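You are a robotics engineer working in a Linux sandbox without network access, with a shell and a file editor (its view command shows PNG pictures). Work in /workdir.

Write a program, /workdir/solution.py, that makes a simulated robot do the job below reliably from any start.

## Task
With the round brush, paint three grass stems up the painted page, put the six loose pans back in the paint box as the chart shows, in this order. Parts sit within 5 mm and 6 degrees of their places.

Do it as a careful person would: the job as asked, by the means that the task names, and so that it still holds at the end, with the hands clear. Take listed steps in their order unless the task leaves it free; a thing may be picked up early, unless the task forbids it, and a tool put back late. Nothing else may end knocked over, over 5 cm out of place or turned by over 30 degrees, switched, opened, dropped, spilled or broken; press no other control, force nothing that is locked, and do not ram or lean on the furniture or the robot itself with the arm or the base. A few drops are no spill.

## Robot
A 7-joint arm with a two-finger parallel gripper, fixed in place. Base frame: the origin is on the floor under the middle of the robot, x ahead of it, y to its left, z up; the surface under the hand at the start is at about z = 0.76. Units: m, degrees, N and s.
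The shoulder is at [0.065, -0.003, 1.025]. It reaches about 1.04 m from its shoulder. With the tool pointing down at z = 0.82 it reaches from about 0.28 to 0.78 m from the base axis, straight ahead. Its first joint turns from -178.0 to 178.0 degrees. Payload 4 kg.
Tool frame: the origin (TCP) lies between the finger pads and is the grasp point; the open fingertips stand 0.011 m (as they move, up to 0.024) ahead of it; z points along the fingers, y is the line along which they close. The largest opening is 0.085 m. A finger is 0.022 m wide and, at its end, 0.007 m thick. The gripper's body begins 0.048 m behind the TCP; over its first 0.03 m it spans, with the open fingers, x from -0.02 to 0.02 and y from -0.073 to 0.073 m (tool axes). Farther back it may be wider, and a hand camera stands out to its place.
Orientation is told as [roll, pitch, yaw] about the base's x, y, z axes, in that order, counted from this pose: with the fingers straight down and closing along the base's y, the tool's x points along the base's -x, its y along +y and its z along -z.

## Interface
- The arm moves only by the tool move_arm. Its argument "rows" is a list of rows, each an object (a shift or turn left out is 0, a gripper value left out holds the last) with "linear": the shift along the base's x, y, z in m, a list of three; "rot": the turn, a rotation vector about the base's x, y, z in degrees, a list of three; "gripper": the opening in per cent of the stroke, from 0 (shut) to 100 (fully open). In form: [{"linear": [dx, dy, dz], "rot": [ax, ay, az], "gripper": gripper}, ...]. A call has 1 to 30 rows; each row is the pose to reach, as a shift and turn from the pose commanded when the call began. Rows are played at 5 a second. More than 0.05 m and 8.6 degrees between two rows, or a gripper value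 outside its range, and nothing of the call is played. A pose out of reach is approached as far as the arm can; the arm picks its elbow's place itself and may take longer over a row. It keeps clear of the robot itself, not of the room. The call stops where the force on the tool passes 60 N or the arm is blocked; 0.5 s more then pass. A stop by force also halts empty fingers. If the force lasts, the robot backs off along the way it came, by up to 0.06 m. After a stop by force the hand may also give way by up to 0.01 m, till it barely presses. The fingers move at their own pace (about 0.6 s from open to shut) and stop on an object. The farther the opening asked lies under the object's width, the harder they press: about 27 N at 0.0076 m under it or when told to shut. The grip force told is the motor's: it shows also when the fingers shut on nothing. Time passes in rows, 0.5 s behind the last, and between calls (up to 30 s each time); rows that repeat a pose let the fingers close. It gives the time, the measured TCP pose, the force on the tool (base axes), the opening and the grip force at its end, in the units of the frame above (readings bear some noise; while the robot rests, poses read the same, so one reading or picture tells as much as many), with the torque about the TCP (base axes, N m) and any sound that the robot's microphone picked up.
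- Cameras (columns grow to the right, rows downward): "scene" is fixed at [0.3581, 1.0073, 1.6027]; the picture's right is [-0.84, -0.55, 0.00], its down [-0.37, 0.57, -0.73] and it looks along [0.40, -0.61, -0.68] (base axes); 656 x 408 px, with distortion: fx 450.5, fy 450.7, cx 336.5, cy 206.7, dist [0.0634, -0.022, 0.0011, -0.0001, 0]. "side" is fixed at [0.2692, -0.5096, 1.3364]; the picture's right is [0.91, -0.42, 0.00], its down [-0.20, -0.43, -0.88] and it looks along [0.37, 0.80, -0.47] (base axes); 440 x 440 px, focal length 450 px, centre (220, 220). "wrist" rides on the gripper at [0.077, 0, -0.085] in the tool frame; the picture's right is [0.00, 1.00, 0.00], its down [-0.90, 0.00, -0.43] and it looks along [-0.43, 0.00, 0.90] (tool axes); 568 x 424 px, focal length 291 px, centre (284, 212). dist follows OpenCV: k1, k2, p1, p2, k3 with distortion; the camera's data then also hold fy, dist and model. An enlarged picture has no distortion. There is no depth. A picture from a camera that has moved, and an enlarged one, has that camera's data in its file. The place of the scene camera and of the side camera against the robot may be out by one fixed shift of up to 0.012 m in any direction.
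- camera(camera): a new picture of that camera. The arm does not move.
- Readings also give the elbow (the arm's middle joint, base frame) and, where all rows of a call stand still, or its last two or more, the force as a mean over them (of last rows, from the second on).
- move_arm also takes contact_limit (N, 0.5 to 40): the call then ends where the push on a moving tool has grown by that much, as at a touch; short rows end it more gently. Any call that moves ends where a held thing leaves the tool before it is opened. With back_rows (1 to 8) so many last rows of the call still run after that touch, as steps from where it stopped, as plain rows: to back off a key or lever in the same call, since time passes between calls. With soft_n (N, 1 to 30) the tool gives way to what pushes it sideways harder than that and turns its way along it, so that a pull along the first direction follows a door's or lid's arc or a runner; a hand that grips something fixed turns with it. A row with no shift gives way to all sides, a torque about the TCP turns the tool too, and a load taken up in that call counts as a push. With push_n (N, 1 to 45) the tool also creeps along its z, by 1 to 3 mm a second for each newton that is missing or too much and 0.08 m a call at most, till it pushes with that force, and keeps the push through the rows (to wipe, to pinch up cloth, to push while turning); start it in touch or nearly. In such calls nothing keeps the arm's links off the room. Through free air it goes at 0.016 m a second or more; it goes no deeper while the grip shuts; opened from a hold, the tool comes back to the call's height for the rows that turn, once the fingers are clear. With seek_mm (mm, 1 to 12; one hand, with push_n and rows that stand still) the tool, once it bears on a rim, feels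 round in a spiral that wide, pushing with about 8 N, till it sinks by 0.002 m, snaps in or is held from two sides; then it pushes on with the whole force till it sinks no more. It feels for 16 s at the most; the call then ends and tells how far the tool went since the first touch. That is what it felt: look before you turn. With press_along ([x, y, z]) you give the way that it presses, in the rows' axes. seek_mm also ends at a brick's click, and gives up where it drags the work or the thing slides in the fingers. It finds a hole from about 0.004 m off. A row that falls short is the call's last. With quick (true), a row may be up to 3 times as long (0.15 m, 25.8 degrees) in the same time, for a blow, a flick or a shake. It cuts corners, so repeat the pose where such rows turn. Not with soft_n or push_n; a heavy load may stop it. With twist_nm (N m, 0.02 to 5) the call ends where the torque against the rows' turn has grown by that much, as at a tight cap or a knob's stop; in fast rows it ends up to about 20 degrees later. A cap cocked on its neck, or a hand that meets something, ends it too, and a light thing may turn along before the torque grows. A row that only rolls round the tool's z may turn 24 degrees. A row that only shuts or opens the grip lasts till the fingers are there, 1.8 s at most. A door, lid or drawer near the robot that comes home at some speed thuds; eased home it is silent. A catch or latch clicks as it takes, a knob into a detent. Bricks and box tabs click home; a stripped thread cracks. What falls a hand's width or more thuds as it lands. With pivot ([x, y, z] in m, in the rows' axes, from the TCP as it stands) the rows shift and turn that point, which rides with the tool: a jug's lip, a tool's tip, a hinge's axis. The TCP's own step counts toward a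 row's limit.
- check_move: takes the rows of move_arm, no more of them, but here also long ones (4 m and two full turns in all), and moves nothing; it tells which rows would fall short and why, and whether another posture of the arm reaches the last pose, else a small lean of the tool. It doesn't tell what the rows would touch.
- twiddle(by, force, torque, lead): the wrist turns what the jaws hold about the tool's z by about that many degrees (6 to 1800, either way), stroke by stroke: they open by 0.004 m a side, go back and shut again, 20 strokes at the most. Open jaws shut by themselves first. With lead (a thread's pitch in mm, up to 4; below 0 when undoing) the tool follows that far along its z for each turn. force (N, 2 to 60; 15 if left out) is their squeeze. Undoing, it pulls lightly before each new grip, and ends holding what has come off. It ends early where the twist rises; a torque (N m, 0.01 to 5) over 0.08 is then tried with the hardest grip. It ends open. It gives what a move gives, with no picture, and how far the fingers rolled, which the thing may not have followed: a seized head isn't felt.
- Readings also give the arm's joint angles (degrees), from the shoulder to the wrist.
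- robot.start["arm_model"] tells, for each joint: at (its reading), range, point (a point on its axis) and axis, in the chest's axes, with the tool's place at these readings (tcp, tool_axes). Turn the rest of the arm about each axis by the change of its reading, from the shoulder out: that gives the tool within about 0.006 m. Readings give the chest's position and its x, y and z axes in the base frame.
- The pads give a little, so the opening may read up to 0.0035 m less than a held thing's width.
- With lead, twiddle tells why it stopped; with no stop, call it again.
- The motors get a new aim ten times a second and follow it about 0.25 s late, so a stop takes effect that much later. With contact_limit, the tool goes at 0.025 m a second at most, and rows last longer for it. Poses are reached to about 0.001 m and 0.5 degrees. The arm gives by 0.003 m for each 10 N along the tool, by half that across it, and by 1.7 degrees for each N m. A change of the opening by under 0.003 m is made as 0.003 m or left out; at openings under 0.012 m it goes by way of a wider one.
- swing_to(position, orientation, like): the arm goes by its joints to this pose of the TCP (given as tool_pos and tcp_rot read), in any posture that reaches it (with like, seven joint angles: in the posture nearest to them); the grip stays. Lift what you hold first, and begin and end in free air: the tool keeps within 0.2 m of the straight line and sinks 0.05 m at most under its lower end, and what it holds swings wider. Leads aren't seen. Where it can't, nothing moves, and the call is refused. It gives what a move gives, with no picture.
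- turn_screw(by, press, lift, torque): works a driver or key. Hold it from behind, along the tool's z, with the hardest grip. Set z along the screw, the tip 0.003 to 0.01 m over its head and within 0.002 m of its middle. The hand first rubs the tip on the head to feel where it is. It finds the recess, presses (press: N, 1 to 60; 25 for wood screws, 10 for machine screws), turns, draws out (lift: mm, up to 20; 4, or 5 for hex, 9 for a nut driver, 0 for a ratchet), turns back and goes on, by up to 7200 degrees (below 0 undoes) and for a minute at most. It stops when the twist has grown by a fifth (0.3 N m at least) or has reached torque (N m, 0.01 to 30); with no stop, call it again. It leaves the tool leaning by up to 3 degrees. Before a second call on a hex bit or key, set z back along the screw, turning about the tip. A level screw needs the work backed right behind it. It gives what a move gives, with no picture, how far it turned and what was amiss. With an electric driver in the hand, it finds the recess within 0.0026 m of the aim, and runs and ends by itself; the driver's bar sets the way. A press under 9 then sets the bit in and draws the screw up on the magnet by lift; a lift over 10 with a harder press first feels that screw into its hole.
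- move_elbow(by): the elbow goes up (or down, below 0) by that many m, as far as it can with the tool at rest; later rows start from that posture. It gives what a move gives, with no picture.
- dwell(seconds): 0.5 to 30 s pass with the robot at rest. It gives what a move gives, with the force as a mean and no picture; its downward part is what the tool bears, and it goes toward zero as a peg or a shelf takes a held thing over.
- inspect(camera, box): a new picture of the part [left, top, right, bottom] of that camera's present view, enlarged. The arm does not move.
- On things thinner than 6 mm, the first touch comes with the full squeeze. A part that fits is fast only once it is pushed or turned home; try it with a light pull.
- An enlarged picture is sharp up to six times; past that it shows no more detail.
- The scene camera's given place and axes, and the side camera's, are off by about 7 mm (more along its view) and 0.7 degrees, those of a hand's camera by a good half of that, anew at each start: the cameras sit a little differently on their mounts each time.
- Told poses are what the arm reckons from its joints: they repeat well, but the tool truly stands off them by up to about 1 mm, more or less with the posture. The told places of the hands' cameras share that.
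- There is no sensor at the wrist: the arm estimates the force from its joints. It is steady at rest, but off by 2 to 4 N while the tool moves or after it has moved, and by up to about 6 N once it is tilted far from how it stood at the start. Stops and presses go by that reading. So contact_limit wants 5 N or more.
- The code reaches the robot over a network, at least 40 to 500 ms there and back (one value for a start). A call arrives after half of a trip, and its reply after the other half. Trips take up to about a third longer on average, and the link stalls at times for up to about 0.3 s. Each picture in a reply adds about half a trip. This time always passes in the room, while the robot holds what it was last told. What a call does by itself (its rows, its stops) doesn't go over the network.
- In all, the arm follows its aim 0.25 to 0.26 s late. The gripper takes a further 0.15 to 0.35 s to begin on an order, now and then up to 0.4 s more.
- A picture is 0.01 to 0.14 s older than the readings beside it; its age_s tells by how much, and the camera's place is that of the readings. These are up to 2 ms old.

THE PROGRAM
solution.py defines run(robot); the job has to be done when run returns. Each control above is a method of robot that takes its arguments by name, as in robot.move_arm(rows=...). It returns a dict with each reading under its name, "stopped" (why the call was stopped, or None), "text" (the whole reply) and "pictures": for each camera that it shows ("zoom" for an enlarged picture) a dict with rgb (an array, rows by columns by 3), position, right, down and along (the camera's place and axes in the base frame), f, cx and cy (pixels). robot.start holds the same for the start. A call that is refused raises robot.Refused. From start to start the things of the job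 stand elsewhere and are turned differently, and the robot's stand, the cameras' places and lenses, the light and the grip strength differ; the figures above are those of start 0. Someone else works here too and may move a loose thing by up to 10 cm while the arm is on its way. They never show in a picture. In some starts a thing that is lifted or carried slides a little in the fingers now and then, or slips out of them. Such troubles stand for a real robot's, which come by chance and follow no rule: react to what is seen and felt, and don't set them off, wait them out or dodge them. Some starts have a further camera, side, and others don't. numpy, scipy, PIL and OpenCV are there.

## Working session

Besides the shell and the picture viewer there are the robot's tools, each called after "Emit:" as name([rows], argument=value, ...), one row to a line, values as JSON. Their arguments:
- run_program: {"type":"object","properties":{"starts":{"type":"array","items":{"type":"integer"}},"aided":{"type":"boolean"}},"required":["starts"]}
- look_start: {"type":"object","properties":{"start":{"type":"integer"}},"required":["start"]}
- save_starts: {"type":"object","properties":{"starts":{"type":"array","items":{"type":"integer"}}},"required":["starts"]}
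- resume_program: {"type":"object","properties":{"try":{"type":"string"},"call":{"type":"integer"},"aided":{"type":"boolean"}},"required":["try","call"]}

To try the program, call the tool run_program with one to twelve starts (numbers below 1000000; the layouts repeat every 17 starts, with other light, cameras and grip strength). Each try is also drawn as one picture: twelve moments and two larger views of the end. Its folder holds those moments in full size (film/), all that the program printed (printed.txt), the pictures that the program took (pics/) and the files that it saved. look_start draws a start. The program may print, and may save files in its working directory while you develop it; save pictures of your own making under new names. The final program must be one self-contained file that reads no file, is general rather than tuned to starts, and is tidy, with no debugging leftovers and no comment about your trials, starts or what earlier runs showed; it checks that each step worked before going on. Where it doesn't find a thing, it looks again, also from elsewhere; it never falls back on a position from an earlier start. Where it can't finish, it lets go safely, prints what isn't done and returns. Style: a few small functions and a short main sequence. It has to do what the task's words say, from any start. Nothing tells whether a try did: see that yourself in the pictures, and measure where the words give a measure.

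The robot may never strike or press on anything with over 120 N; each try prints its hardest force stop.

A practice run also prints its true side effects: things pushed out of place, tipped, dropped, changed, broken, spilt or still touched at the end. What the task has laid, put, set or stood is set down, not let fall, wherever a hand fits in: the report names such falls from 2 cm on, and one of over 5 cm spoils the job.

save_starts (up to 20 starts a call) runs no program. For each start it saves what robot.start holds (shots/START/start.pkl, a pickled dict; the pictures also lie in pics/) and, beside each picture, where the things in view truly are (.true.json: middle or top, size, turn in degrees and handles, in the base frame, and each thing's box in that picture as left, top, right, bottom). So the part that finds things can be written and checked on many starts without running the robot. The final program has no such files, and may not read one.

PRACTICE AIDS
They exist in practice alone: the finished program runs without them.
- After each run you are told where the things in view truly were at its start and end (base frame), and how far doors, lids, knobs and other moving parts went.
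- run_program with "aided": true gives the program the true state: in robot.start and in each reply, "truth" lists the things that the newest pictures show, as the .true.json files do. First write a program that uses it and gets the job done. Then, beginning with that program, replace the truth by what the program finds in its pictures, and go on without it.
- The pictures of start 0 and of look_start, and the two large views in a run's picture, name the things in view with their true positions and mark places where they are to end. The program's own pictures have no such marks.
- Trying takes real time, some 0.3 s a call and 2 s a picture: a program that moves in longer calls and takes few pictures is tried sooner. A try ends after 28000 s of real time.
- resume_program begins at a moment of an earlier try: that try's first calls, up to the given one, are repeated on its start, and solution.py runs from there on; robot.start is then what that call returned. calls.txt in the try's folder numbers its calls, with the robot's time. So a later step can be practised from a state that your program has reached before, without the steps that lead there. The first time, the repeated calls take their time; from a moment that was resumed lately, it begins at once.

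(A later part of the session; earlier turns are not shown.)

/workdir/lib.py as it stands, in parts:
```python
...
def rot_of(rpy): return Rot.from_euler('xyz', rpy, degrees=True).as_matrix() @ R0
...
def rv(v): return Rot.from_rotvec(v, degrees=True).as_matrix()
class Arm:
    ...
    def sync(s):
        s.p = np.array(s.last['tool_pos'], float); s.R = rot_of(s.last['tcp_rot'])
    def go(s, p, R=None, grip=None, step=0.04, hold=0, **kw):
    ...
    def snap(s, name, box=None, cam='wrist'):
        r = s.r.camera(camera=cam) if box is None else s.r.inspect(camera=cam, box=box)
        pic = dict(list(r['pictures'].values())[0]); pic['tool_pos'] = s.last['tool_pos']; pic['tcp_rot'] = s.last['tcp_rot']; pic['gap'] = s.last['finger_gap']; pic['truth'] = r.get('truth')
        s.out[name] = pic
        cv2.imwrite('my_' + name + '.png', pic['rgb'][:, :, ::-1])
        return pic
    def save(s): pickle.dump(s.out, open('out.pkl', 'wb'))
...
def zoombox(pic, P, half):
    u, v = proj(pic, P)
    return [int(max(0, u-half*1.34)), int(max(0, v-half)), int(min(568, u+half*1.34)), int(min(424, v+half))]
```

View /workdir/v/a.png

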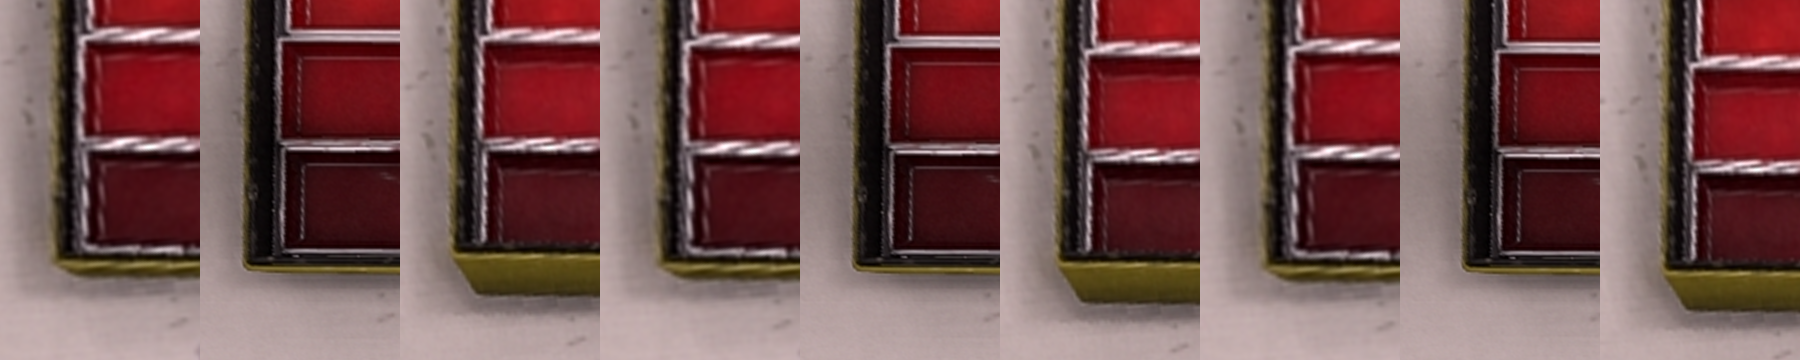

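```bash
cd /workdir; ls; cat lib.py; cat ex7.py; cat kin.py; cat ortho.py; cat mont.py
```

```text
ex1.py
ex2.py
ex3.py
ex4.py
ex5.py
ex6.py
ex7.py
ex8.py
kin.py
lib.py
mont.py
ortho.py
pics
runs
shots
solution.py
start0
t1.py
t2.py
v
import numpy as np, cv2, pickle
from scipy.spatial.transform import Rotation as Rot
R0 = np.diag([-1., 1., -1.])
def rot_of(rpy): return Rot.from_euler('xyz', rpy, degrees=True).as_matrix() @ R0
def rpy_of(R): return Rot.from_matrix(R @ R0.T).as_euler('xyz', degrees=True)
def rv(v): return Rot.from_rotvec(v, degrees=True).as_matrix()
class Arm:
    def __init__(s, robot):
        s.r = robot; s.last = robot.start; s.out = {}
        s.sync()
    def sync(s):
        s.p = np.array(s.last['tool_pos'], float); s.R = rot_of(s.last['tcp_rot'])
    def go(s, p, R=None, grip=None, step=0.04, hold=0, **kw):
        p = np.array(p, float); R = s.R if R is None else R
        while True:
            d = p - s.p; w = Rot.from_matrix(R @ s.R.T).as_rotvec(degrees=True)
            n = int(max(1, np.ceil(np.linalg.norm(d)/step), np.ceil(np.linalg.norm(w)/8)))
            m = min(n, 30-hold)
            rows = [dict(linear=list(d*(i+1)/n), rot=list(w*(i+1)/n)) for i in range(m)]
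            rows += [dict(rows[-1]) for _ in range(hold)]
            if grip is not None:
                for r in rows: r['gripper'] = grip
            s.last = s.r.move_arm(rows=rows, **kw)
            if s.last['stopped'] and 'as far along' in s.last['stopped']:
                k = (np.array(s.last['tool_pos']) - s.p) @ d / (d @ d)
                s.p = s.p + k*d; s.R = rv(w*k) @ s.R; print('touch'); break
            s.p = s.p + d*m/n; s.R = rv(w*m/n) @ s.R
            if s.last['stopped'] or 'out of reach' in s.last['text']:
                print('stopped', s.last['stopped'], [l for l in s.last['text'].split('\n') if 'reach' in l])
                s.sync(); break
            if m == n: break
        L = s.last
        print('go', np.round(p, 4), np.round(rpy_of(R), 1), '->', L['tool_pos'], L['tcp_rot'], 'F', L['force'], 'gap', L['finger_gap'], L['grip_force'], 'q', L['joint angles'], 't', L['t'])
        return s.last
    def snap(s, name, box=None, cam='wrist'):
        r = s.r.camera(camera=cam) if box is None else s.r.inspect(camera=cam, box=box)
        pic = dict(list(r['pictures'].values())[0]); pic['tool_pos'] = s.last['tool_pos']; pic['tcp_rot'] = s.last['tcp_rot']; pic['gap'] = s.last['finger_gap']; pic['truth'] = r.get('truth')
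        s.out[name] = pic
        cv2.imwrite('my_' + name + '.png', pic['rgb'][:, :, ::-1])
        return pic
    def save(s): pickle.dump(s.out, open('out.pkl', 'wb'))
def proj(pic, P):
    d = np.asarray(P, float) - pic['position']
    z = d @ pic['along']
    return np.stack([pic['cx'] + pic['f']*(d @ pic['right'])/z, pic['cy'] + pic['f']*(d @ pic['down'])/z], -1)
def zoombox(pic, P, half):
    u, v = proj(pic, P)
    return [int(max(0, u-half*1.34)), int(max(0, v-half)), int(min(568, u+half*1.34)), int(min(424, v+half))]
def truth(r, name):
    return [t for t in r['truth'] if t['name'] == name][0]
def run(robot):
    a = Arm(robot); T = 20
    B = truth(robot.start, 'round brush'); PG = truth(robot.start, 'painted page')
    c = np.array(B['centre']); yaw = B['yaw']; d = np.array([np.cos(np.radians(yaw)), np.sin(np.radians(yaw)), 0])
    g = c + 0.015*d
    R = rot_of([0, -T, yaw])
    a.last = robot.swing_to(position=list(g + [-0.05, -0.08, 0.2]), orientation=[0, -T, yaw], like=[30, 50, 0, 60, -20, 60, -120]); a.sync()
    a.go(g + [0, -0.04, 0.10], R)
    w = a.snap('over')
    low = R @ np.array([0.011, 0, 0.0235])
    p = g - R @ np.array([0, 0, 0.0185]); p[2] = 0.7700 - low[2]
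    a.go(p + [0, 0, 0.03], R, grip=35, hold=2)
    a.go(p, R, step=0.008)
    a.go(p, R, grip=0, hold=4)
    tip_t = R.T @ (c + 0.091*d + [0, 0, 0.001] - p)
    print('tip_t', tip_t)
    a.go(p + [0, 0, 0.10], R, step=0.02)
    a.snap('lifted')
    a.go([0.62, 0.3, 0.95], rot_of([0, 0, 150]))
    def pose(phi, e=0, beta=0): return rv([0, -beta, 0]) @ rot_of([0, 90-T+e, phi+180])
    def tip(P, R, **kw):
        r = a.go(np.array(P) - R @ tip_t, R, **kw)
        at = np.array(r['tool_pos']) + rot_of(r['tcp_rot']) @ tip_t
        print('   tip at', at.round(4), 'cmd', (a.p + a.R @ tip_t).round(4)); return a.p + a.R @ tip_t
    def tipsnap(n):
        w = dict(a.out['lifted'])
        P = a.out['lifted']['tool_pos'] + rot_of(a.out['lifted']['tcp_rot']) @ tip_t
        a.snap(n, zoombox(w, P, 40))
    G = np.array([0.784, 0.196, 0.768]); J = np.array([0.955, 0.015, 0.806])
    def water():
        R = pose(15)
        tip([0.80, 0.15, 0.88], R); tip(J + [0, 0, 0.07], R)
        tip(J + [0, 0, -0.014], R, step=0.015); robot.dwell(seconds=1.5)
        tip(J + [0, 0, 0.07], R, step=0.02); tip([0.80, 0.15, 0.88], R)
    def dip():
        R = pose(15)
        tip(G + [0, 0, 0.05], R)
        tip(G + [0, 0, 0.004], R, step=0.02)
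        at = tip(G + [0, 0, -0.006], R, step=0.0005, contact_limit=5)
        robot.dwell(seconds=3.7)
        tip(G + [0, 0, 0.05], R, step=0.02)
    def stroke(n, dy, R, press):
        water(); dip()
        P = np.array([0.64, 0.466+dy, 0.769])
        tip(P + [0, 0, 0.05], R); tipsnap(n + 'a')
        tip(P + [0, 0, 0.004], R, step=0.02)
        at = tip(P + [0, 0, -0.006], R, step=0.0005, contact_limit=5)
        P[2] = at[2] - press
        tip(P, R)
        tip(P + [0.12, 0, 0], R, step=0.005)
        tip(P + [0.12, 0, 0.04], R, step=0.02)
        tipsnap(n + 'b')
    stroke('A', -0.07, pose(90), 0.001)
    stroke('B', -0.035, pose(75, 5), 0.001)
    stroke('C', 0.0, pose(90, 0, 20), 0.001)
    stroke('D', 0.035, pose(85, 0, 10), 0.0025)
    a.go([0.60, 0.40, 0.97], pose(40, -40))
    a.snap('scene2', [260, 215, 400, 335], 'scene')
    a.snap('page')
    a.save()
import numpy as np, pickle
from scipy.spatial.transform import Rotation as Rot
from scipy.optimize import least_squares
from lib import *
S = pickle.load(open('/workdir/shots/0/start.pkl','rb')); M = S['arm_model']; CH = np.array(S['chest position'])
AT = np.array(M['at']); PT = np.array(M['point']); AX = np.array(M['axis']); RG = np.array(M['range'])
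def fk(q):
    R = np.eye(3); t = np.zeros(3)
    for i in range(7):
        Ri = Rot.from_rotvec(AX[i]/np.linalg.norm(AX[i])*(q[i]-AT[i]), degrees=True).as_matrix()
        t = R @ (PT[i]-Ri@PT[i]) + t; R = R @ Ri
    return R @ np.array(M['tcp']) + t + CH, R @ np.array(M['tool_axes']).T
def ik(p, R, q0=None):
    if q0 is None: q0 = np.array([np.degrees(np.arctan2(p[1], p[0]-.06)), 50, 0, 55, 0, 60, 30.])
    def res(q):
        a, b = fk(q)
        return np.r_[(a-p)*1000, Rot.from_matrix(b@R.T).as_rotvec(degrees=True)*5, 0.002*q[2]]
    r = least_squares(res, np.clip(q0, RG[:,0]+.1, RG[:,1]-.1), bounds=(RG[:,0], RG[:,1]))
    return r.x, np.linalg.norm(r.fun[:6])
if __name__ == '__main__':
    print(fk([21.1, 43.4, 3.9, 59.6, -3.0, 77.2, 162.5]))
    for p in ([0.635,0.515,0.788],[0.566,0.57,0.788],[0.621,0.476,0.788]):
        for t in (0,10,15,20):
            for nm,R in (('pitch',rv([0,-t,0])@rot_of([0,0,-90])),('roll',rv([t,0,0])@rot_of([0,0,-90]))):
                q,e = ik(np.array(p),R); print(p,nm,t,q.round(0),round(e,1))
    for p in ([0.816,0.238,0.795],[0.816,0.288,0.795],[0.766,0.338,0.795],[0.78,0.2,0.795]):
        for t in (0,5,10,15):
            q,e = ik(np.array(p),rv([0,-t,0])@rot_of([0,0,175])); print(p,t,q.round(0),round(e,1))
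import numpy as np, cv2
from lib import proj
def ortho(pic, c, z, yaw, size, res):
    """top view: picture up = +x (turned by yaw), left = +y"""
    w, h = int(size[1]/res), int(size[0]/res)
    a = np.radians(yaw); ex = np.array([np.cos(a), np.sin(a), 0]); ey = np.array([-np.sin(a), np.cos(a), 0])
    u, v = np.meshgrid(np.arange(w), np.arange(h))
    P = np.array([c[0], c[1], z]) + ((h/2-v)*res)[..., None]*ex + ((w/2-u)*res)[..., None]*ey
    m = proj(pic, P).astype(np.float32) - 0.5
    return cv2.remap(pic['rgb'][:, :, ::-1], m[..., 0], m[..., 1], cv2.INTER_CUBIC)
import cv2, numpy as np, sys
def montage(ims, cols, out, labels=None):
    h = max(x.shape[0] for x in ims); w = max(x.shape[1] for x in ims)
    rows = -(-len(ims)//cols)
    o = np.zeros((rows*h, cols*w, 3), np.uint8)
    for i, x in enumerate(ims):
        if x.ndim == 2: x = cv2.cvtColor(x, cv2.COLOR_GRAY2BGR)
        r, c = divmod(i, cols)
        o[r*h:r*h+x.shape[0], c*w:c*w+x.shape[1]] = x
        if labels: cv2.putText(o, str(labels[i]), (c*w+4, r*h+16), 0, 0.55, (0, 0, 255), 2)
    cv2.imwrite(out, o)
if __name__ == '__main__':
    cols = int(sys.argv[1]); sc = float(sys.argv[2]); fs = sys.argv[3:]
    ims = [cv2.resize(cv2.imread(f), None, fx=sc, fy=sc, interpolation=cv2.INTER_AREA if sc < 1 else cv2.INTER_CUBIC) for f in fs]
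    montage(ims, cols, '/workdir/v/a.png', [f.split('/')[-1][:-4] for f in fs])
```

View /workdir/start0/pics/000_scene.png

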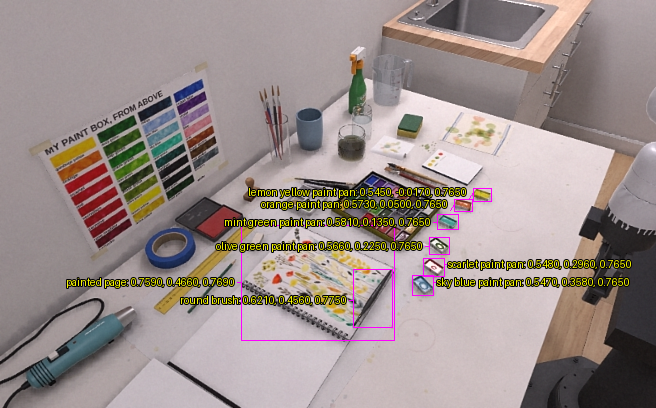

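```bash
cd /workdir; ls runs runs/*/ | head -150; cat ex8.py; cat shots/0/pics/*scene*.true.json | head -c 3000
```

```text
runs:
002_start0
003_start0
004_start0
005_start0
006_start0
007_start0
008_start0
009_start0

runs/002_start0/:
calls.txt
ex1.pkl
film
film.png
pics
printed.txt
solution.py

runs/003_start0/:
calls.txt
film
film.png
my_box.png
my_brush.png
my_brush_a.png
my_brush_b.png
my_corner.png
my_gap1.png
my_gap2.png
my_page.png
my_pan.png
my_panz.png
my_shut.png
out.pkl
pics
printed.txt
solution.py

runs/004_start0/:
calls.txt
film
film.png
my_after.png
my_at.png
my_end.png
my_h-2.png
my_h0.png
my_h2.png
my_h6.png
my_held.png
my_lifted.png
my_over.png
my_pre.png
my_ready.png
my_ready_scene.png
out.pkl
pics
printed.txt
solution.py

runs/005_start0/:
calls.txt
film
film.png
my_dab0.png
my_dab1.png
my_dab2.png
my_dipgrass.png
my_diplime.png
my_jars.png
my_palette.png
out.pkl
pics
printed.txt
solution.py

runs/006_start0/:
calls.txt
film
film.png
my_abovepan.png
my_at.png
my_lifted.png
my_over.png
my_page.png
my_s1end.png
my_s2end.png
my_scene.png
my_scene2.png
my_t0.png
my_t1.png
my_t2.png
my_t3.png
my_t4.png
out.pkl
pics
printed.txt
solution.py

runs/007_start0/:
calls.txt
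film
film.png
my_d2.png
my_d3.png
my_d4.png
my_lifted.png
my_s1.png
my_s1end.png
my_s2.png
my_s2end.png
my_s3.png
my_s3end.png
my_s4.png
my_s4end.png
my_s5.png
my_s5end.png
my_scene2.png
my_w1.png
my_w1_in.png
my_w2.png
my_w2_in.png
my_w4.png
my_w4_in.png
out.pkl
pics
printed.txt
solution.py

runs/008_start0/:
calls.txt
film
film.png
my_Aa.png
my_Ab.png
my_Ba.png
my_Bb.png
my_Ca.png
my_Cb.png
my_Da.png
my_Db.png
my_lifted.png
my_over.png
my_page.png
my_scene2.png
out.pkl
pics
printed.txt
solution.py
def run(robot):
    a = Arm(robot); T = 20
    tip_t = np.array([-0.0717, 0, 0.0475])
    def pose(phi, e=0, beta=0): return rv([0, -beta, 0]) @ rot_of([0, 90-T+e, phi+180])
    def tip(P, R, **kw):
        r = a.go(np.array(P) - R @ tip_t, R, **kw)
        at = np.array(r['tool_pos']) + rot_of(r['tcp_rot']) @ tip_t
        print('   tip at', at.round(4), 'cmd', (a.p + a.R @ tip_t).round(4)); return a.p + a.R @ tip_t
    def tipsnap(n): a.snap(n, [244, 300, 324, 360])
    G = np.array([0.784, 0.196, 0.768]); J = np.array([0.955, 0.015, 0.806]); J2 = np.array([0.985, -0.095, 0.823])
    def water(J, t):
        R = pose(15, 3); up = np.array([J[0], J[1], 0.895])
        tip([0.80, 0.15, 0.89], R); tip(up, R)
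        tip(J + [0, 0, -0.014], R, step=0.015); robot.dwell(seconds=t)
        tip(up, R, step=0.02); tip([0.80, 0.15, 0.89], R)
    def dip(t, rub):
        R = pose(15, 3)
        tip(G + [0, 0, 0.05], R)
        tip(G + [0, 0, 0.004], R, step=0.02)
        at = tip(G + [0, 0, -0.006], R, step=0.0005, contact_limit=5)
        if rub:
            for k in range(t//5):
                robot.move_arm(rows=[dict(linear=[0, 0.005*np.sin(i*np.pi/4), 0]) for i in range(1, 25)])
        else: robot.dwell(seconds=t)
        tip(G + [0, 0, 0.05], R, step=0.02)
    def stroke(n, dy):
        R = pose(78, 5)
        P = np.array([0.635, 0.466+dy, 0.769])
        tip(P + [0, 0, 0.05], R); tipsnap(n + 'a')
        tip(P + [0, 0, 0.004], R, step=0.02)
        at = tip(P + [0, 0, -0.006], R, step=0.0005, contact_limit=5)
        P[2] = at[2] - 0.001
        tip(P, R)
        tip(P + [0.15, 0, 0], R, step=0.006)
        tip(P + [0.15, 0, 0.04], R, step=0.02)
        tipsnap(n + 'b')
    water(J, 1.5); dip(12, False); stroke('A', -0.095)
    stroke('B', -0.055)
    water(J, 4); dip(10, True); stroke('C', -0.035)
    water(J2, 4); dip(10, True); stroke('D', -0.015)
    dip(10, True); stroke('E', 0.02)
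    a.go([0.60, 0.30, 0.97], pose(40, -20))
    a.snap('scene2', [260, 215, 400, 335], 'scene')
    a.save()
{"time_s": 0.0, "things": [{"name": "round brush", "centre": [0.621, 0.456, 0.775], "size": [0.182, 0.012, 0.012], "yaw": 92.0, "tilt": 1, "foot_top_z": [0.767, 0.782], "box": [353, 269, 392, 327]}, {"name": "painted page", "centre": [0.759, 0.466, 0.769], "handles": [[0.653, 0.359, 0.769]], "moves": "turns", "axis": [-1.0, -0.04, 0.0], "pivot": [0.754, 0.576, 0.766], "now": -0.0, "shut_open": [0.0, 180.0], "box": [241, 225, 394, 340]}, {"name": "orange paint pan", "centre": [0.573, 0.05, 0.765], "size": [0.044, 0.027, 0.01], "yaw": 12.0, "tilt": 0, "foot_top_z": [0.76, 0.77], "box": [454, 199, 472, 211]}, {"name": "scarlet paint pan", "centre": [0.548, 0.296, 0.765], "size": [0.044, 0.027, 0.01], "yaw": -12.0, "tilt": 0, "foot_top_z": [0.76, 0.77], "box": [423, 258, 444, 276]}, {"name": "olive green paint pan", "centre": [0.566, 0.225, 0.765], "size": [0.044, 0.027, 0.01], "yaw": -17.0, "tilt": 0, "foot_top_z": [0.76, 0.77], "box": [429, 237, 449, 254]}, {"name": "lemon yellow paint pan", "centre": [0.545, -0.017, 0.765], "size": [0.044, 0.027, 0.01], "yaw": 3.0, "tilt": 0, "foot_top_z": [0.76, 0.77], "box": [473, 188, 491, 201]}, {"name": "sky blue paint pan", "centre": [0.547, 0.358, 0.765], "size": [0.044, 0.027, 0.01], "yaw": -24.0, "tilt": 0, "foot_top_z": [0.76, 0.77], "box": [412, 275, 433, 295]}, {"name": "mint green paint pan", "centre": [0.581, 0.135, 0.765], "size": [0.044, 0.027, 0.01], "yaw": -4.0, "tilt": 0, "foot_top_z": [0.76, 0.77], "box": [437, 214, 458, 229]}]}
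```

```bash
cd /workdir; python mont.py 2 1.3 runs/003_start0/my_box.png runs/003_start0/my_gap1.png runs/003_start0/my_gap2.png runs/003_start0/my_corner.png runs/003_start0/my_pan.png runs/003_start0/my_panz.png; cat runs/003_start0/solution.py | tail -40
```

```text
        r = s.r.camera(camera=cam) if box is None else s.r.inspect(camera=cam, box=box)
        pic = dict(list(r['pictures'].values())[0]); pic['tool_pos'] = s.last['tool_pos']; pic['tcp_rot'] = s.last['tcp_rot']; pic['gap'] = s.last['finger_gap']; pic['truth'] = r.get('truth')
        s.out[name] = pic
        cv2.imwrite('my_' + name + '.png', pic['rgb'][:, :, ::-1])
        return pic
    def save(s): pickle.dump(s.out, open('out.pkl', 'wb'))
def proj(pic, P):
    d = np.asarray(P, float) - pic['position']
    z = d @ pic['along']
    return np.stack([pic['cx'] + pic['f']*(d @ pic['right'])/z, pic['cy'] + pic['f']*(d @ pic['down'])/z], -1)
def zoombox(pic, P, half):
    u, v = proj(pic, P)
    return [int(max(0, u-half*1.34)), int(max(0, v-half)), int(min(568, u+half*1.34)), int(min(424, v+half))]
def run(robot):
    a = Arm(robot)
    a.go([0.55, 0.45, 0.92], rot_of([0, 0, 0]))
    w = a.snap('brush')
    a.snap('brush_a', zoombox(w, [0.623, 0.39, 0.775], 45))
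    a.snap('brush_b', zoombox(w, [0.619, 0.52, 0.775], 45))
    a.go([0.62, 0.46, 0.95], rot_of([0, -15, 0]))
    w = a.snap('page')
    a.go([0.70, 0.18, 0.86], rot_of([0, 0, -5]))
    w = a.snap('box')
    a.snap('gap1', zoombox(w, [0.689, 0.205, 0.77], 60))
    a.snap('gap2', zoombox(w, [0.766, 0.153, 0.77], 50))
    a.snap('corner', zoombox(w, [0.64, 0.11, 0.77], 60))
    a.go([0.56, 0.135, 0.80], rot_of([0, 0, 0]), grip=40, hold=2)
    w = a.snap('pan')
    a.snap('panz', zoombox(w, [0.581, 0.135, 0.765], 60))
    for d in [0.001, 0.0005, -0.0005, -0.001, 0.0, 0.002]:
        a.go([0.56+d, 0.135+d, 0.80+d])
    a.go([0.56, 0.135, 0.80], grip=0, hold=2)
    w = a.snap('shut')
    a.go([0.48, 0.135, 0.80], grip=0)
    for g in [0, 20, 32, 40, 52, 60, 100]:
        a.go([0.48, 0.135, 0.795], grip=g, hold=2)
        r = a.go([0.48, 0.135, 0.76], contact_limit=6, step=0.002)
        print(r['text'])
    a.go([0.48, 0.135, 0.85])
    a.save()
```

View /workdir/v/a.png

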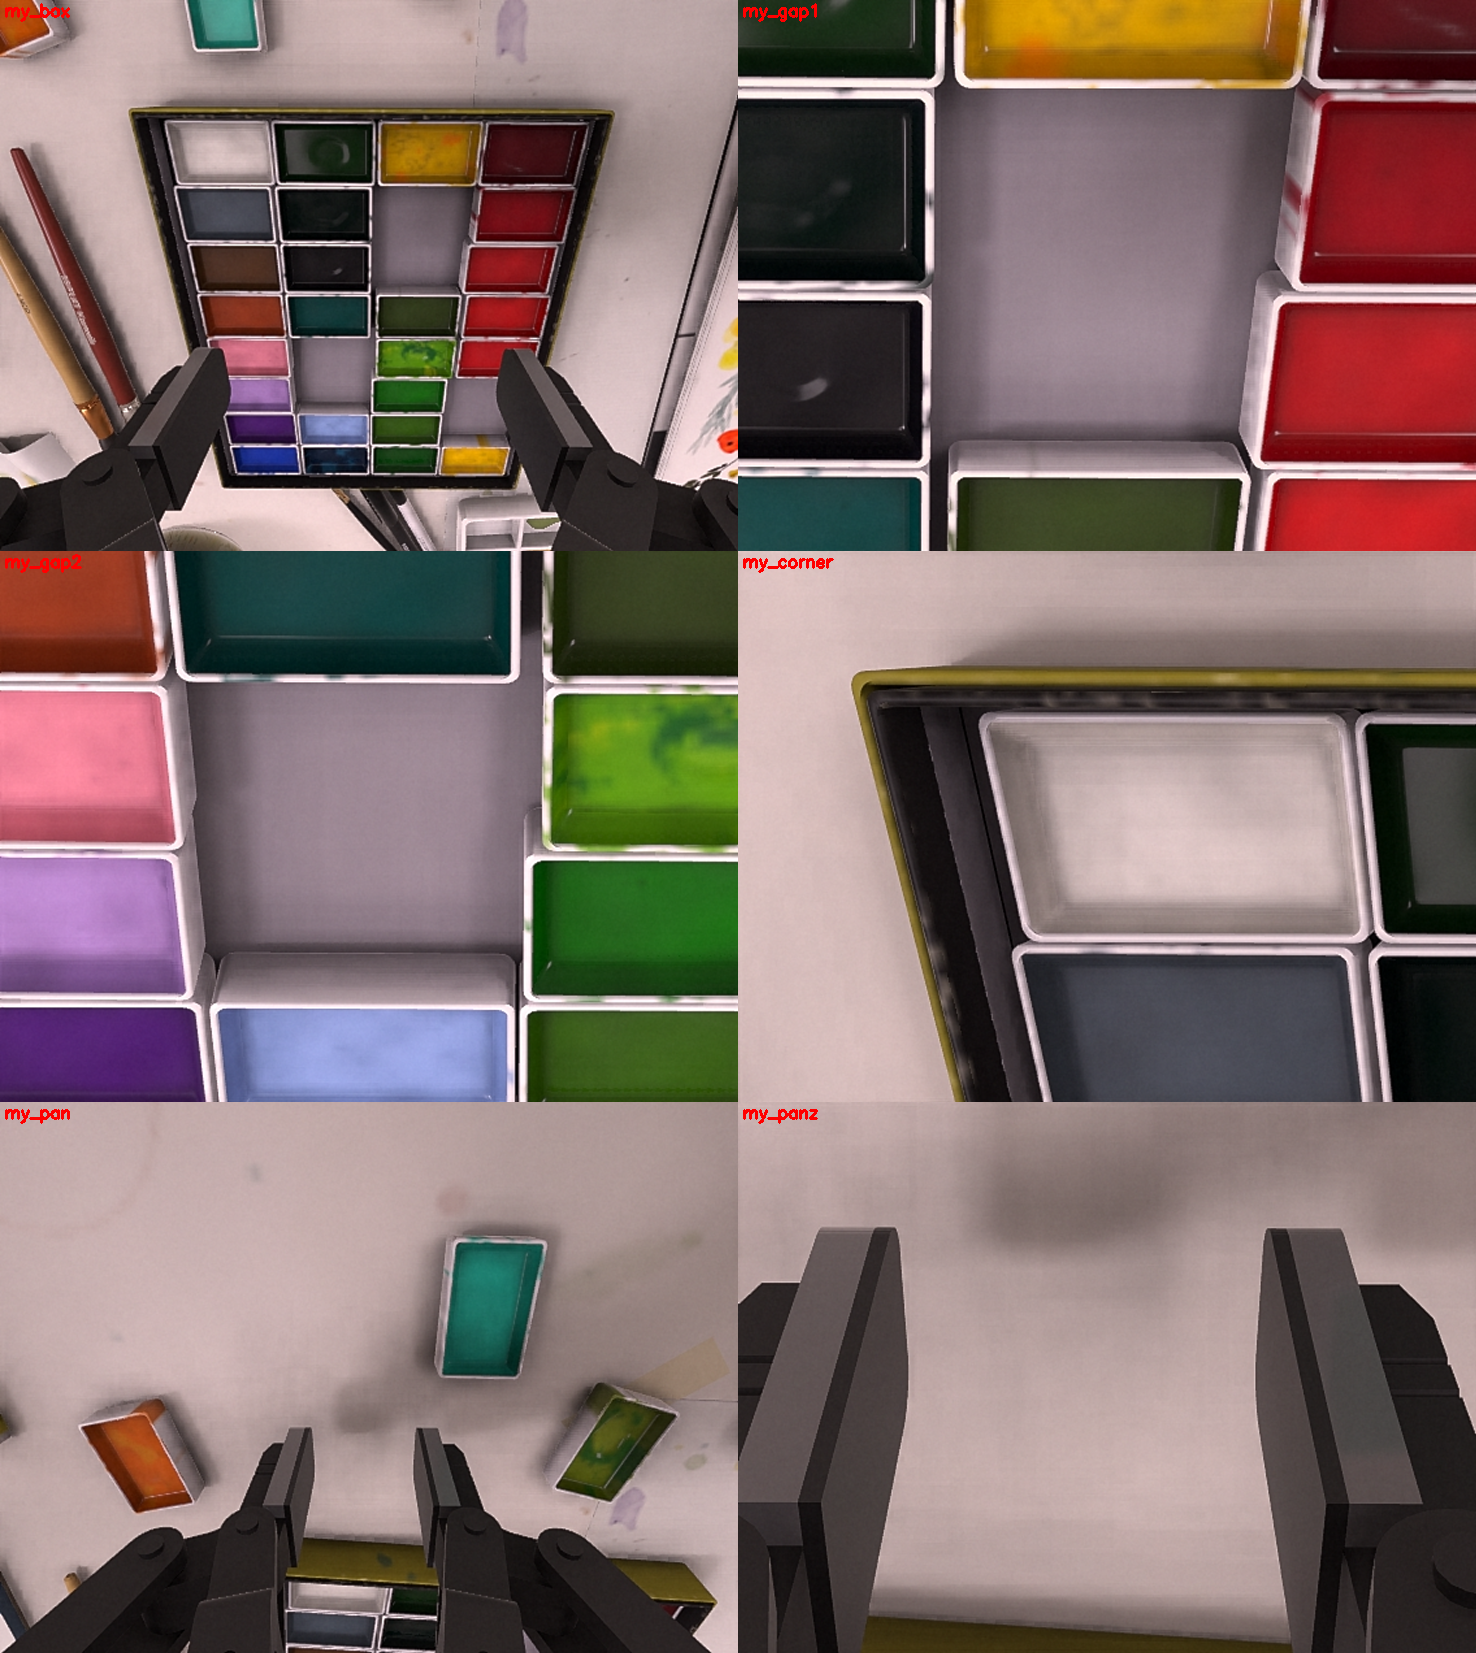

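```bash
cd /workdir; cat > ex9.py <<'EOF'
def truth(r, name):
    return [t for t in r['truth'] if t['name'] == name][0]
def run(robot):
    a = Arm(robot); T = 20
    LOW = np.array([-0.011, 0, 0.0218]); CAM = np.array([0.077, 0, -0.085])
    def ax(yaw): return np.array([np.cos(np.radians(yaw)), np.sin(np.radians(yaw)), 0])
    def look(c, h, yaw, t=25):
        R = rot_of([0, t, yaw]); a.go(np.array([c[0], c[1], 0.77+h]) - R @ CAM, R)
    R = rot_of([0, 25, -185])
    a.last = robot.swing_to(position=[0.62, 0.18, 0.93], orientation=[0, 25, 175], like=[15, 40, 0, 70, 0, 50, -20]); a.sync()
    look([0.72, 0.18], 0.22, -185); a.snap('box'); a.snap('boxz', [130, 50, 438, 280])
    look([0.55, 0.18], 0.32, -185); w = a.snap('pans')
    look([0.55, 0.18], 0.32, -120); w = a.snap('pans2')
    slots = {'olive green': (0.7027, 0.2057), 'lemon yellow': (0.6753, 0.2083), 'sky blue': (0.780, 0.152), 'mint green': (0.753, 0.155), 'orange': (0.815, 0.2393), 'scarlet': (0.788, 0.2427)}
    where = {n: truth(robot.start, n + ' paint pan') for n in slots}
    for name, slot in slots.items():
        k = name.split()[0]; t = where[name]
        for _ in range(2):
            R = rot_of([0, T, t['yaw'] - 90]); side = -ax(t['yaw'] - 90)
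            def tcp(c, z): return np.array([c[0], c[1], z]) - 0.003*side - R @ LOW
            a.go(tcp(t['centre'], 0.81), R, grip=66, hold=1)
            w = a.snap(k + '_over'); t2 = truth(w, name + ' paint pan'); print(t2)
            moved = np.hypot(*(np.array(t2['centre']) - t['centre'])[:2]); t = t2
            if moved < 0.003: break
        a.snap(k + '_overz', zoombox(w, t['centre'], 50))
        depth = 0.003 if k in ('orange', 'scarlet') else 0.004
        a.go(tcp(t['centre'], 0.770 - depth), R, step=0.015)
        a.go(a.p, R, grip=40, hold=3)
        a.go(tcp(t['centre'], 0.796 - depth), R, step=0.01)
        w = a.snap(k + '_held', [204, 205, 364, 325]); print(truth(w, name + ' paint pan'))
        R = rot_of([0, T, -185]); side = -ax(-185)
        a.go(tcp([slot[0] - 0.032, slot[1] - 0.003], 0.796 - depth), R, step=0.03)
        w = a.snap(k + '_hover', [154, 110, 414, 305]); tt = truth(w, name + ' paint pan'); print(tt)
        if k in ('orange', 'scarlet'):
            pivot = a.p + R @ LOW
            R = rv(6*ax(-5)) @ R; zl = 0.7775
        else: zl = 0.7737
        a.go(tcp(slot, 0.785), R, step=0.015)
        w = a.snap(k + '_above', [184, 190, 384, 340]); print(truth(w, name + ' paint pan'))
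        a.go(tcp(slot, zl), R, step=0.001, contact_limit=5)
        w = a.snap(k + '_in', [184, 190, 384, 340]); print(truth(w, name + ' paint pan'))
        a.go(a.p, R, grip=58, hold=2)
        a.go(a.p + [0, 0, 0.025], R, step=0.012)
        w = a.snap(k + '_done', [184, 190, 384, 340]); print(truth(w, name + ' paint pan'))
    look([0.72, 0.18], 0.22, -185); a.snap('end', [130, 50, 438, 280])
    a.save()
EOF
cat lib.py ex9.py > solution.py
```

```text
(no output)
```

Emit:
run_program(starts=[0], aided=true)

```text
start 0: the program ran to its end; ended at 132 s after 106 calls; force stops 0; side effects: none; picture: runs/010_start0/film.png
truly, at the start (base frame, m): round brush middle [0.621, 0.456, 0.775], turned 92.0 degrees; painted page middle [0.759, 0.466, 0.769], turned to -0.0 degrees (shut 0.0, open 180.0); orange paint pan middle [0.573, 0.05, 0.765], turned 12.0 degrees; scarlet paint pan middle [0.548, 0.296, 0.765], turned -12.0 degrees; olive green paint pan middle [0.566, 0.225, 0.765], turned -17.0 degrees; lemon yellow paint pan middle [0.545, -0.017, 0.765], turned 3.0 degrees; sky blue paint pan middle [0.547, 0.358, 0.765], turned -24.0 degrees; mint green paint pan middle [0.581, 0.135, 0.765], turned -4.0 degrees
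truly, at the end (base frame, m): round brush middle [0.621, 0.456, 0.775], turned 92.0 degrees; painted page middle [0.759, 0.466, 0.769], turned to -0.0 degrees (shut 0.0, open 180.0); orange paint pan middle [0.817, 0.24, 0.768], turned -95.0 degrees; scarlet paint pan middle [0.789, 0.243, 0.768], turned -95.0 degrees; olive green paint pan middle [0.704, 0.205, 0.773], turned -95.0 degrees; lemon yellow paint pan middle [0.676, 0.207, 0.773], turned -95.0 degrees; sky blue paint pan middle [0.782, 0.151, 0.768], turned -94.0 degrees; mint green paint pan middle [0.754, 0.154, 0.768], turned -96.0 degrees; pine green paint pan middle [0.671, 0.162, 0.768], turned -95.0 degrees; black paint pan middle [0.699, 0.16, 0.768], turned -95.0 degrees; forest green paint pan middle [0.644, 0.166, 0.768], turned -95.0 degrees; viridian paint pan middle [0.726, 0.157, 0.768], turned -96.0 degrees; ochre yellow paint pan middle [0.648, 0.211, 0.768], turned -95.0 degrees; moss green paint pan middle [0.73, 0.204, 0.768], turned -95.0 degrees; paint box middle [0.743, 0.177, 0.771], turned -95.0 degrees; paint box lid middle [0.742, 0.177, 0.77], turned -95.0 degrees
truly, parts that move: painted page turns from 0 (shut) to 180 (open) degrees: -0 at the start, -0 to -0 on the way, -0 at the end
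t pan', 'centre': [0.548, 0.296, 0.765], 'size': [0.044, 0.027, 0.01], 'yaw': -12.0, 'tilt': 0, 'foot_top_z': [0.76, 0.77]}
go [0.548  0.2959 0.7912] [   0.   20. -102.] -> [0.5477, 0.296, 0.7914] [-0.2, 20.1, -102.4] F [0.3, -4.1, -0.1] gap 0.0564 0.0 q [6.0, 49.0, -26.8, 93.2, 6.9, 29.5, 49.6] t 116.3
go [0.548  0.2959 0.7912] [   0.   20. -102.] -> [0.5477, 0.296, 0.7917] [-0.2, 20.1, -102.4] F [0.5, -4.2, 0.4] gap 0.0436 21.6 q [6.1, 49.0, -26.8, 93.3, 6.9, 29.5, 49.6] t 118.2
go [0.548  0.2959 0.8172] [   0.   20. -102.] -> [0.5484, 0.2961, 0.8183] [-0.2, 20.1, -102.4] F [0.9, -3.2, -0.3] gap 0.0436 22.0 q [5.6, 46.4, -27.7, 92.3, 6.3, 32.8, 49.3] t 119.5
{'name': 'scarlet paint pan', 'centre': [0.549, 0.296, 0.792], 'size': [0.044, 0.027, 0.01], 'yaw': -12.0, 'tilt': 0, 'foot_top_z': [0.786, 0.797]}
go [0.7559 0.2397 0.8172] [  0.  20. 175.] -> [0.756, 0.2396, 0.8173] [-0.2, 19.7, 174.7] F [0.0, -2.6, 1.4] gap 0.0436 22.0 q [29.3, 58.8, 16.2, 57.8, -6.6, 46.9, -24.3] t 122.6
{'name': 'scarlet paint pan', 'centre': [0.757, 0.239, 0.792], 'size': [0.044, 0.027, 0.01], 'yaw': -95.0, 'tilt': 0, 'foot_top_z': [0.786, 0.797]}
go [0.7877 0.2402 0.8091] [ -6.4  19.9 172.8] -> [0.788, 0.241, 0.8096] [-6.8, 19.7, 172.5] F [1.1, -3.4, 0.5] gap 0.0436 21.7 q [23.6, 61.6, 11.5, 52.4, -10.2, 46.1, -20.5] t 124.1
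{'name': 'scarlet paint pan', 'centre': [0.789, 0.243, 0.783], 'size': [0.044, 0.027, 0.01], 'yaw': -95.0, 'tilt': 6, 'foot_top_z': [0.776, 0.791]}
go [0.7877 0.2402 0.8016] [ -6.4  19.9 172.8] -> [0.7883, 0.2404, 0.8014] [-6.7, 19.7, 172.5] F [0.9, -3.4, 1.8] gap 0.0436 21.7 q [23.6, 62.2, 11.5, 52.7, -10.2, 45.2, -20.5] t 126.6
{'name': 'scarlet paint pan', 'centre': [0.789, 0.243, 0.776], 'size': [0.044, 0.027, 0.01], 'yaw': -95.0, 'tilt': 6, 'foot_top_z': [0.768, 0.783]}
go [0.7877 0.2402 0.8016] [ -6.4  19.9 172.8] -> [0.7882, 0.2405, 0.8016] [-6.7, 19.7, 172.6] F [0.9, -3.3, 1.6] gap 0.0496 0.1 q [23.7, 62.2, 11.5, 52.8, -10.2, 45.2, -20.5] t 128.3
go [0.7877 0.2402 0.8266] [ -6.4  19.9 172.8] -> [0.7883, 0.2394, 0.8272] [-6.7, 19.7, 172.6] F [-0.4, -2.0, -0.9] gap 0.0496 0.0 q [23.6, 60.4, 11.7, 51.8, -9.9, 48.0, -20.6] t 129.5
{'name': 'scarlet paint pan', 'centre': [0.789, 0.243, 0.768], 'size': [0.044, 0.027, 0.01], 'yaw': -95.0, 'tilt': 0, 'foot_top_z': [0.763, 0.774]}
go [0.6863 0.183  0.8804] [  0.  25. 175.] -> [0.6866, 0.1832, 0.8807] [-0.3, 24.8, 174.6] F [1.2, -2.8, 0.0] gap 0.0496 0.2 q [31.9, 41.6, 18.4, 84.5, -3.4, 32.6, -23.2] t 131.4
```

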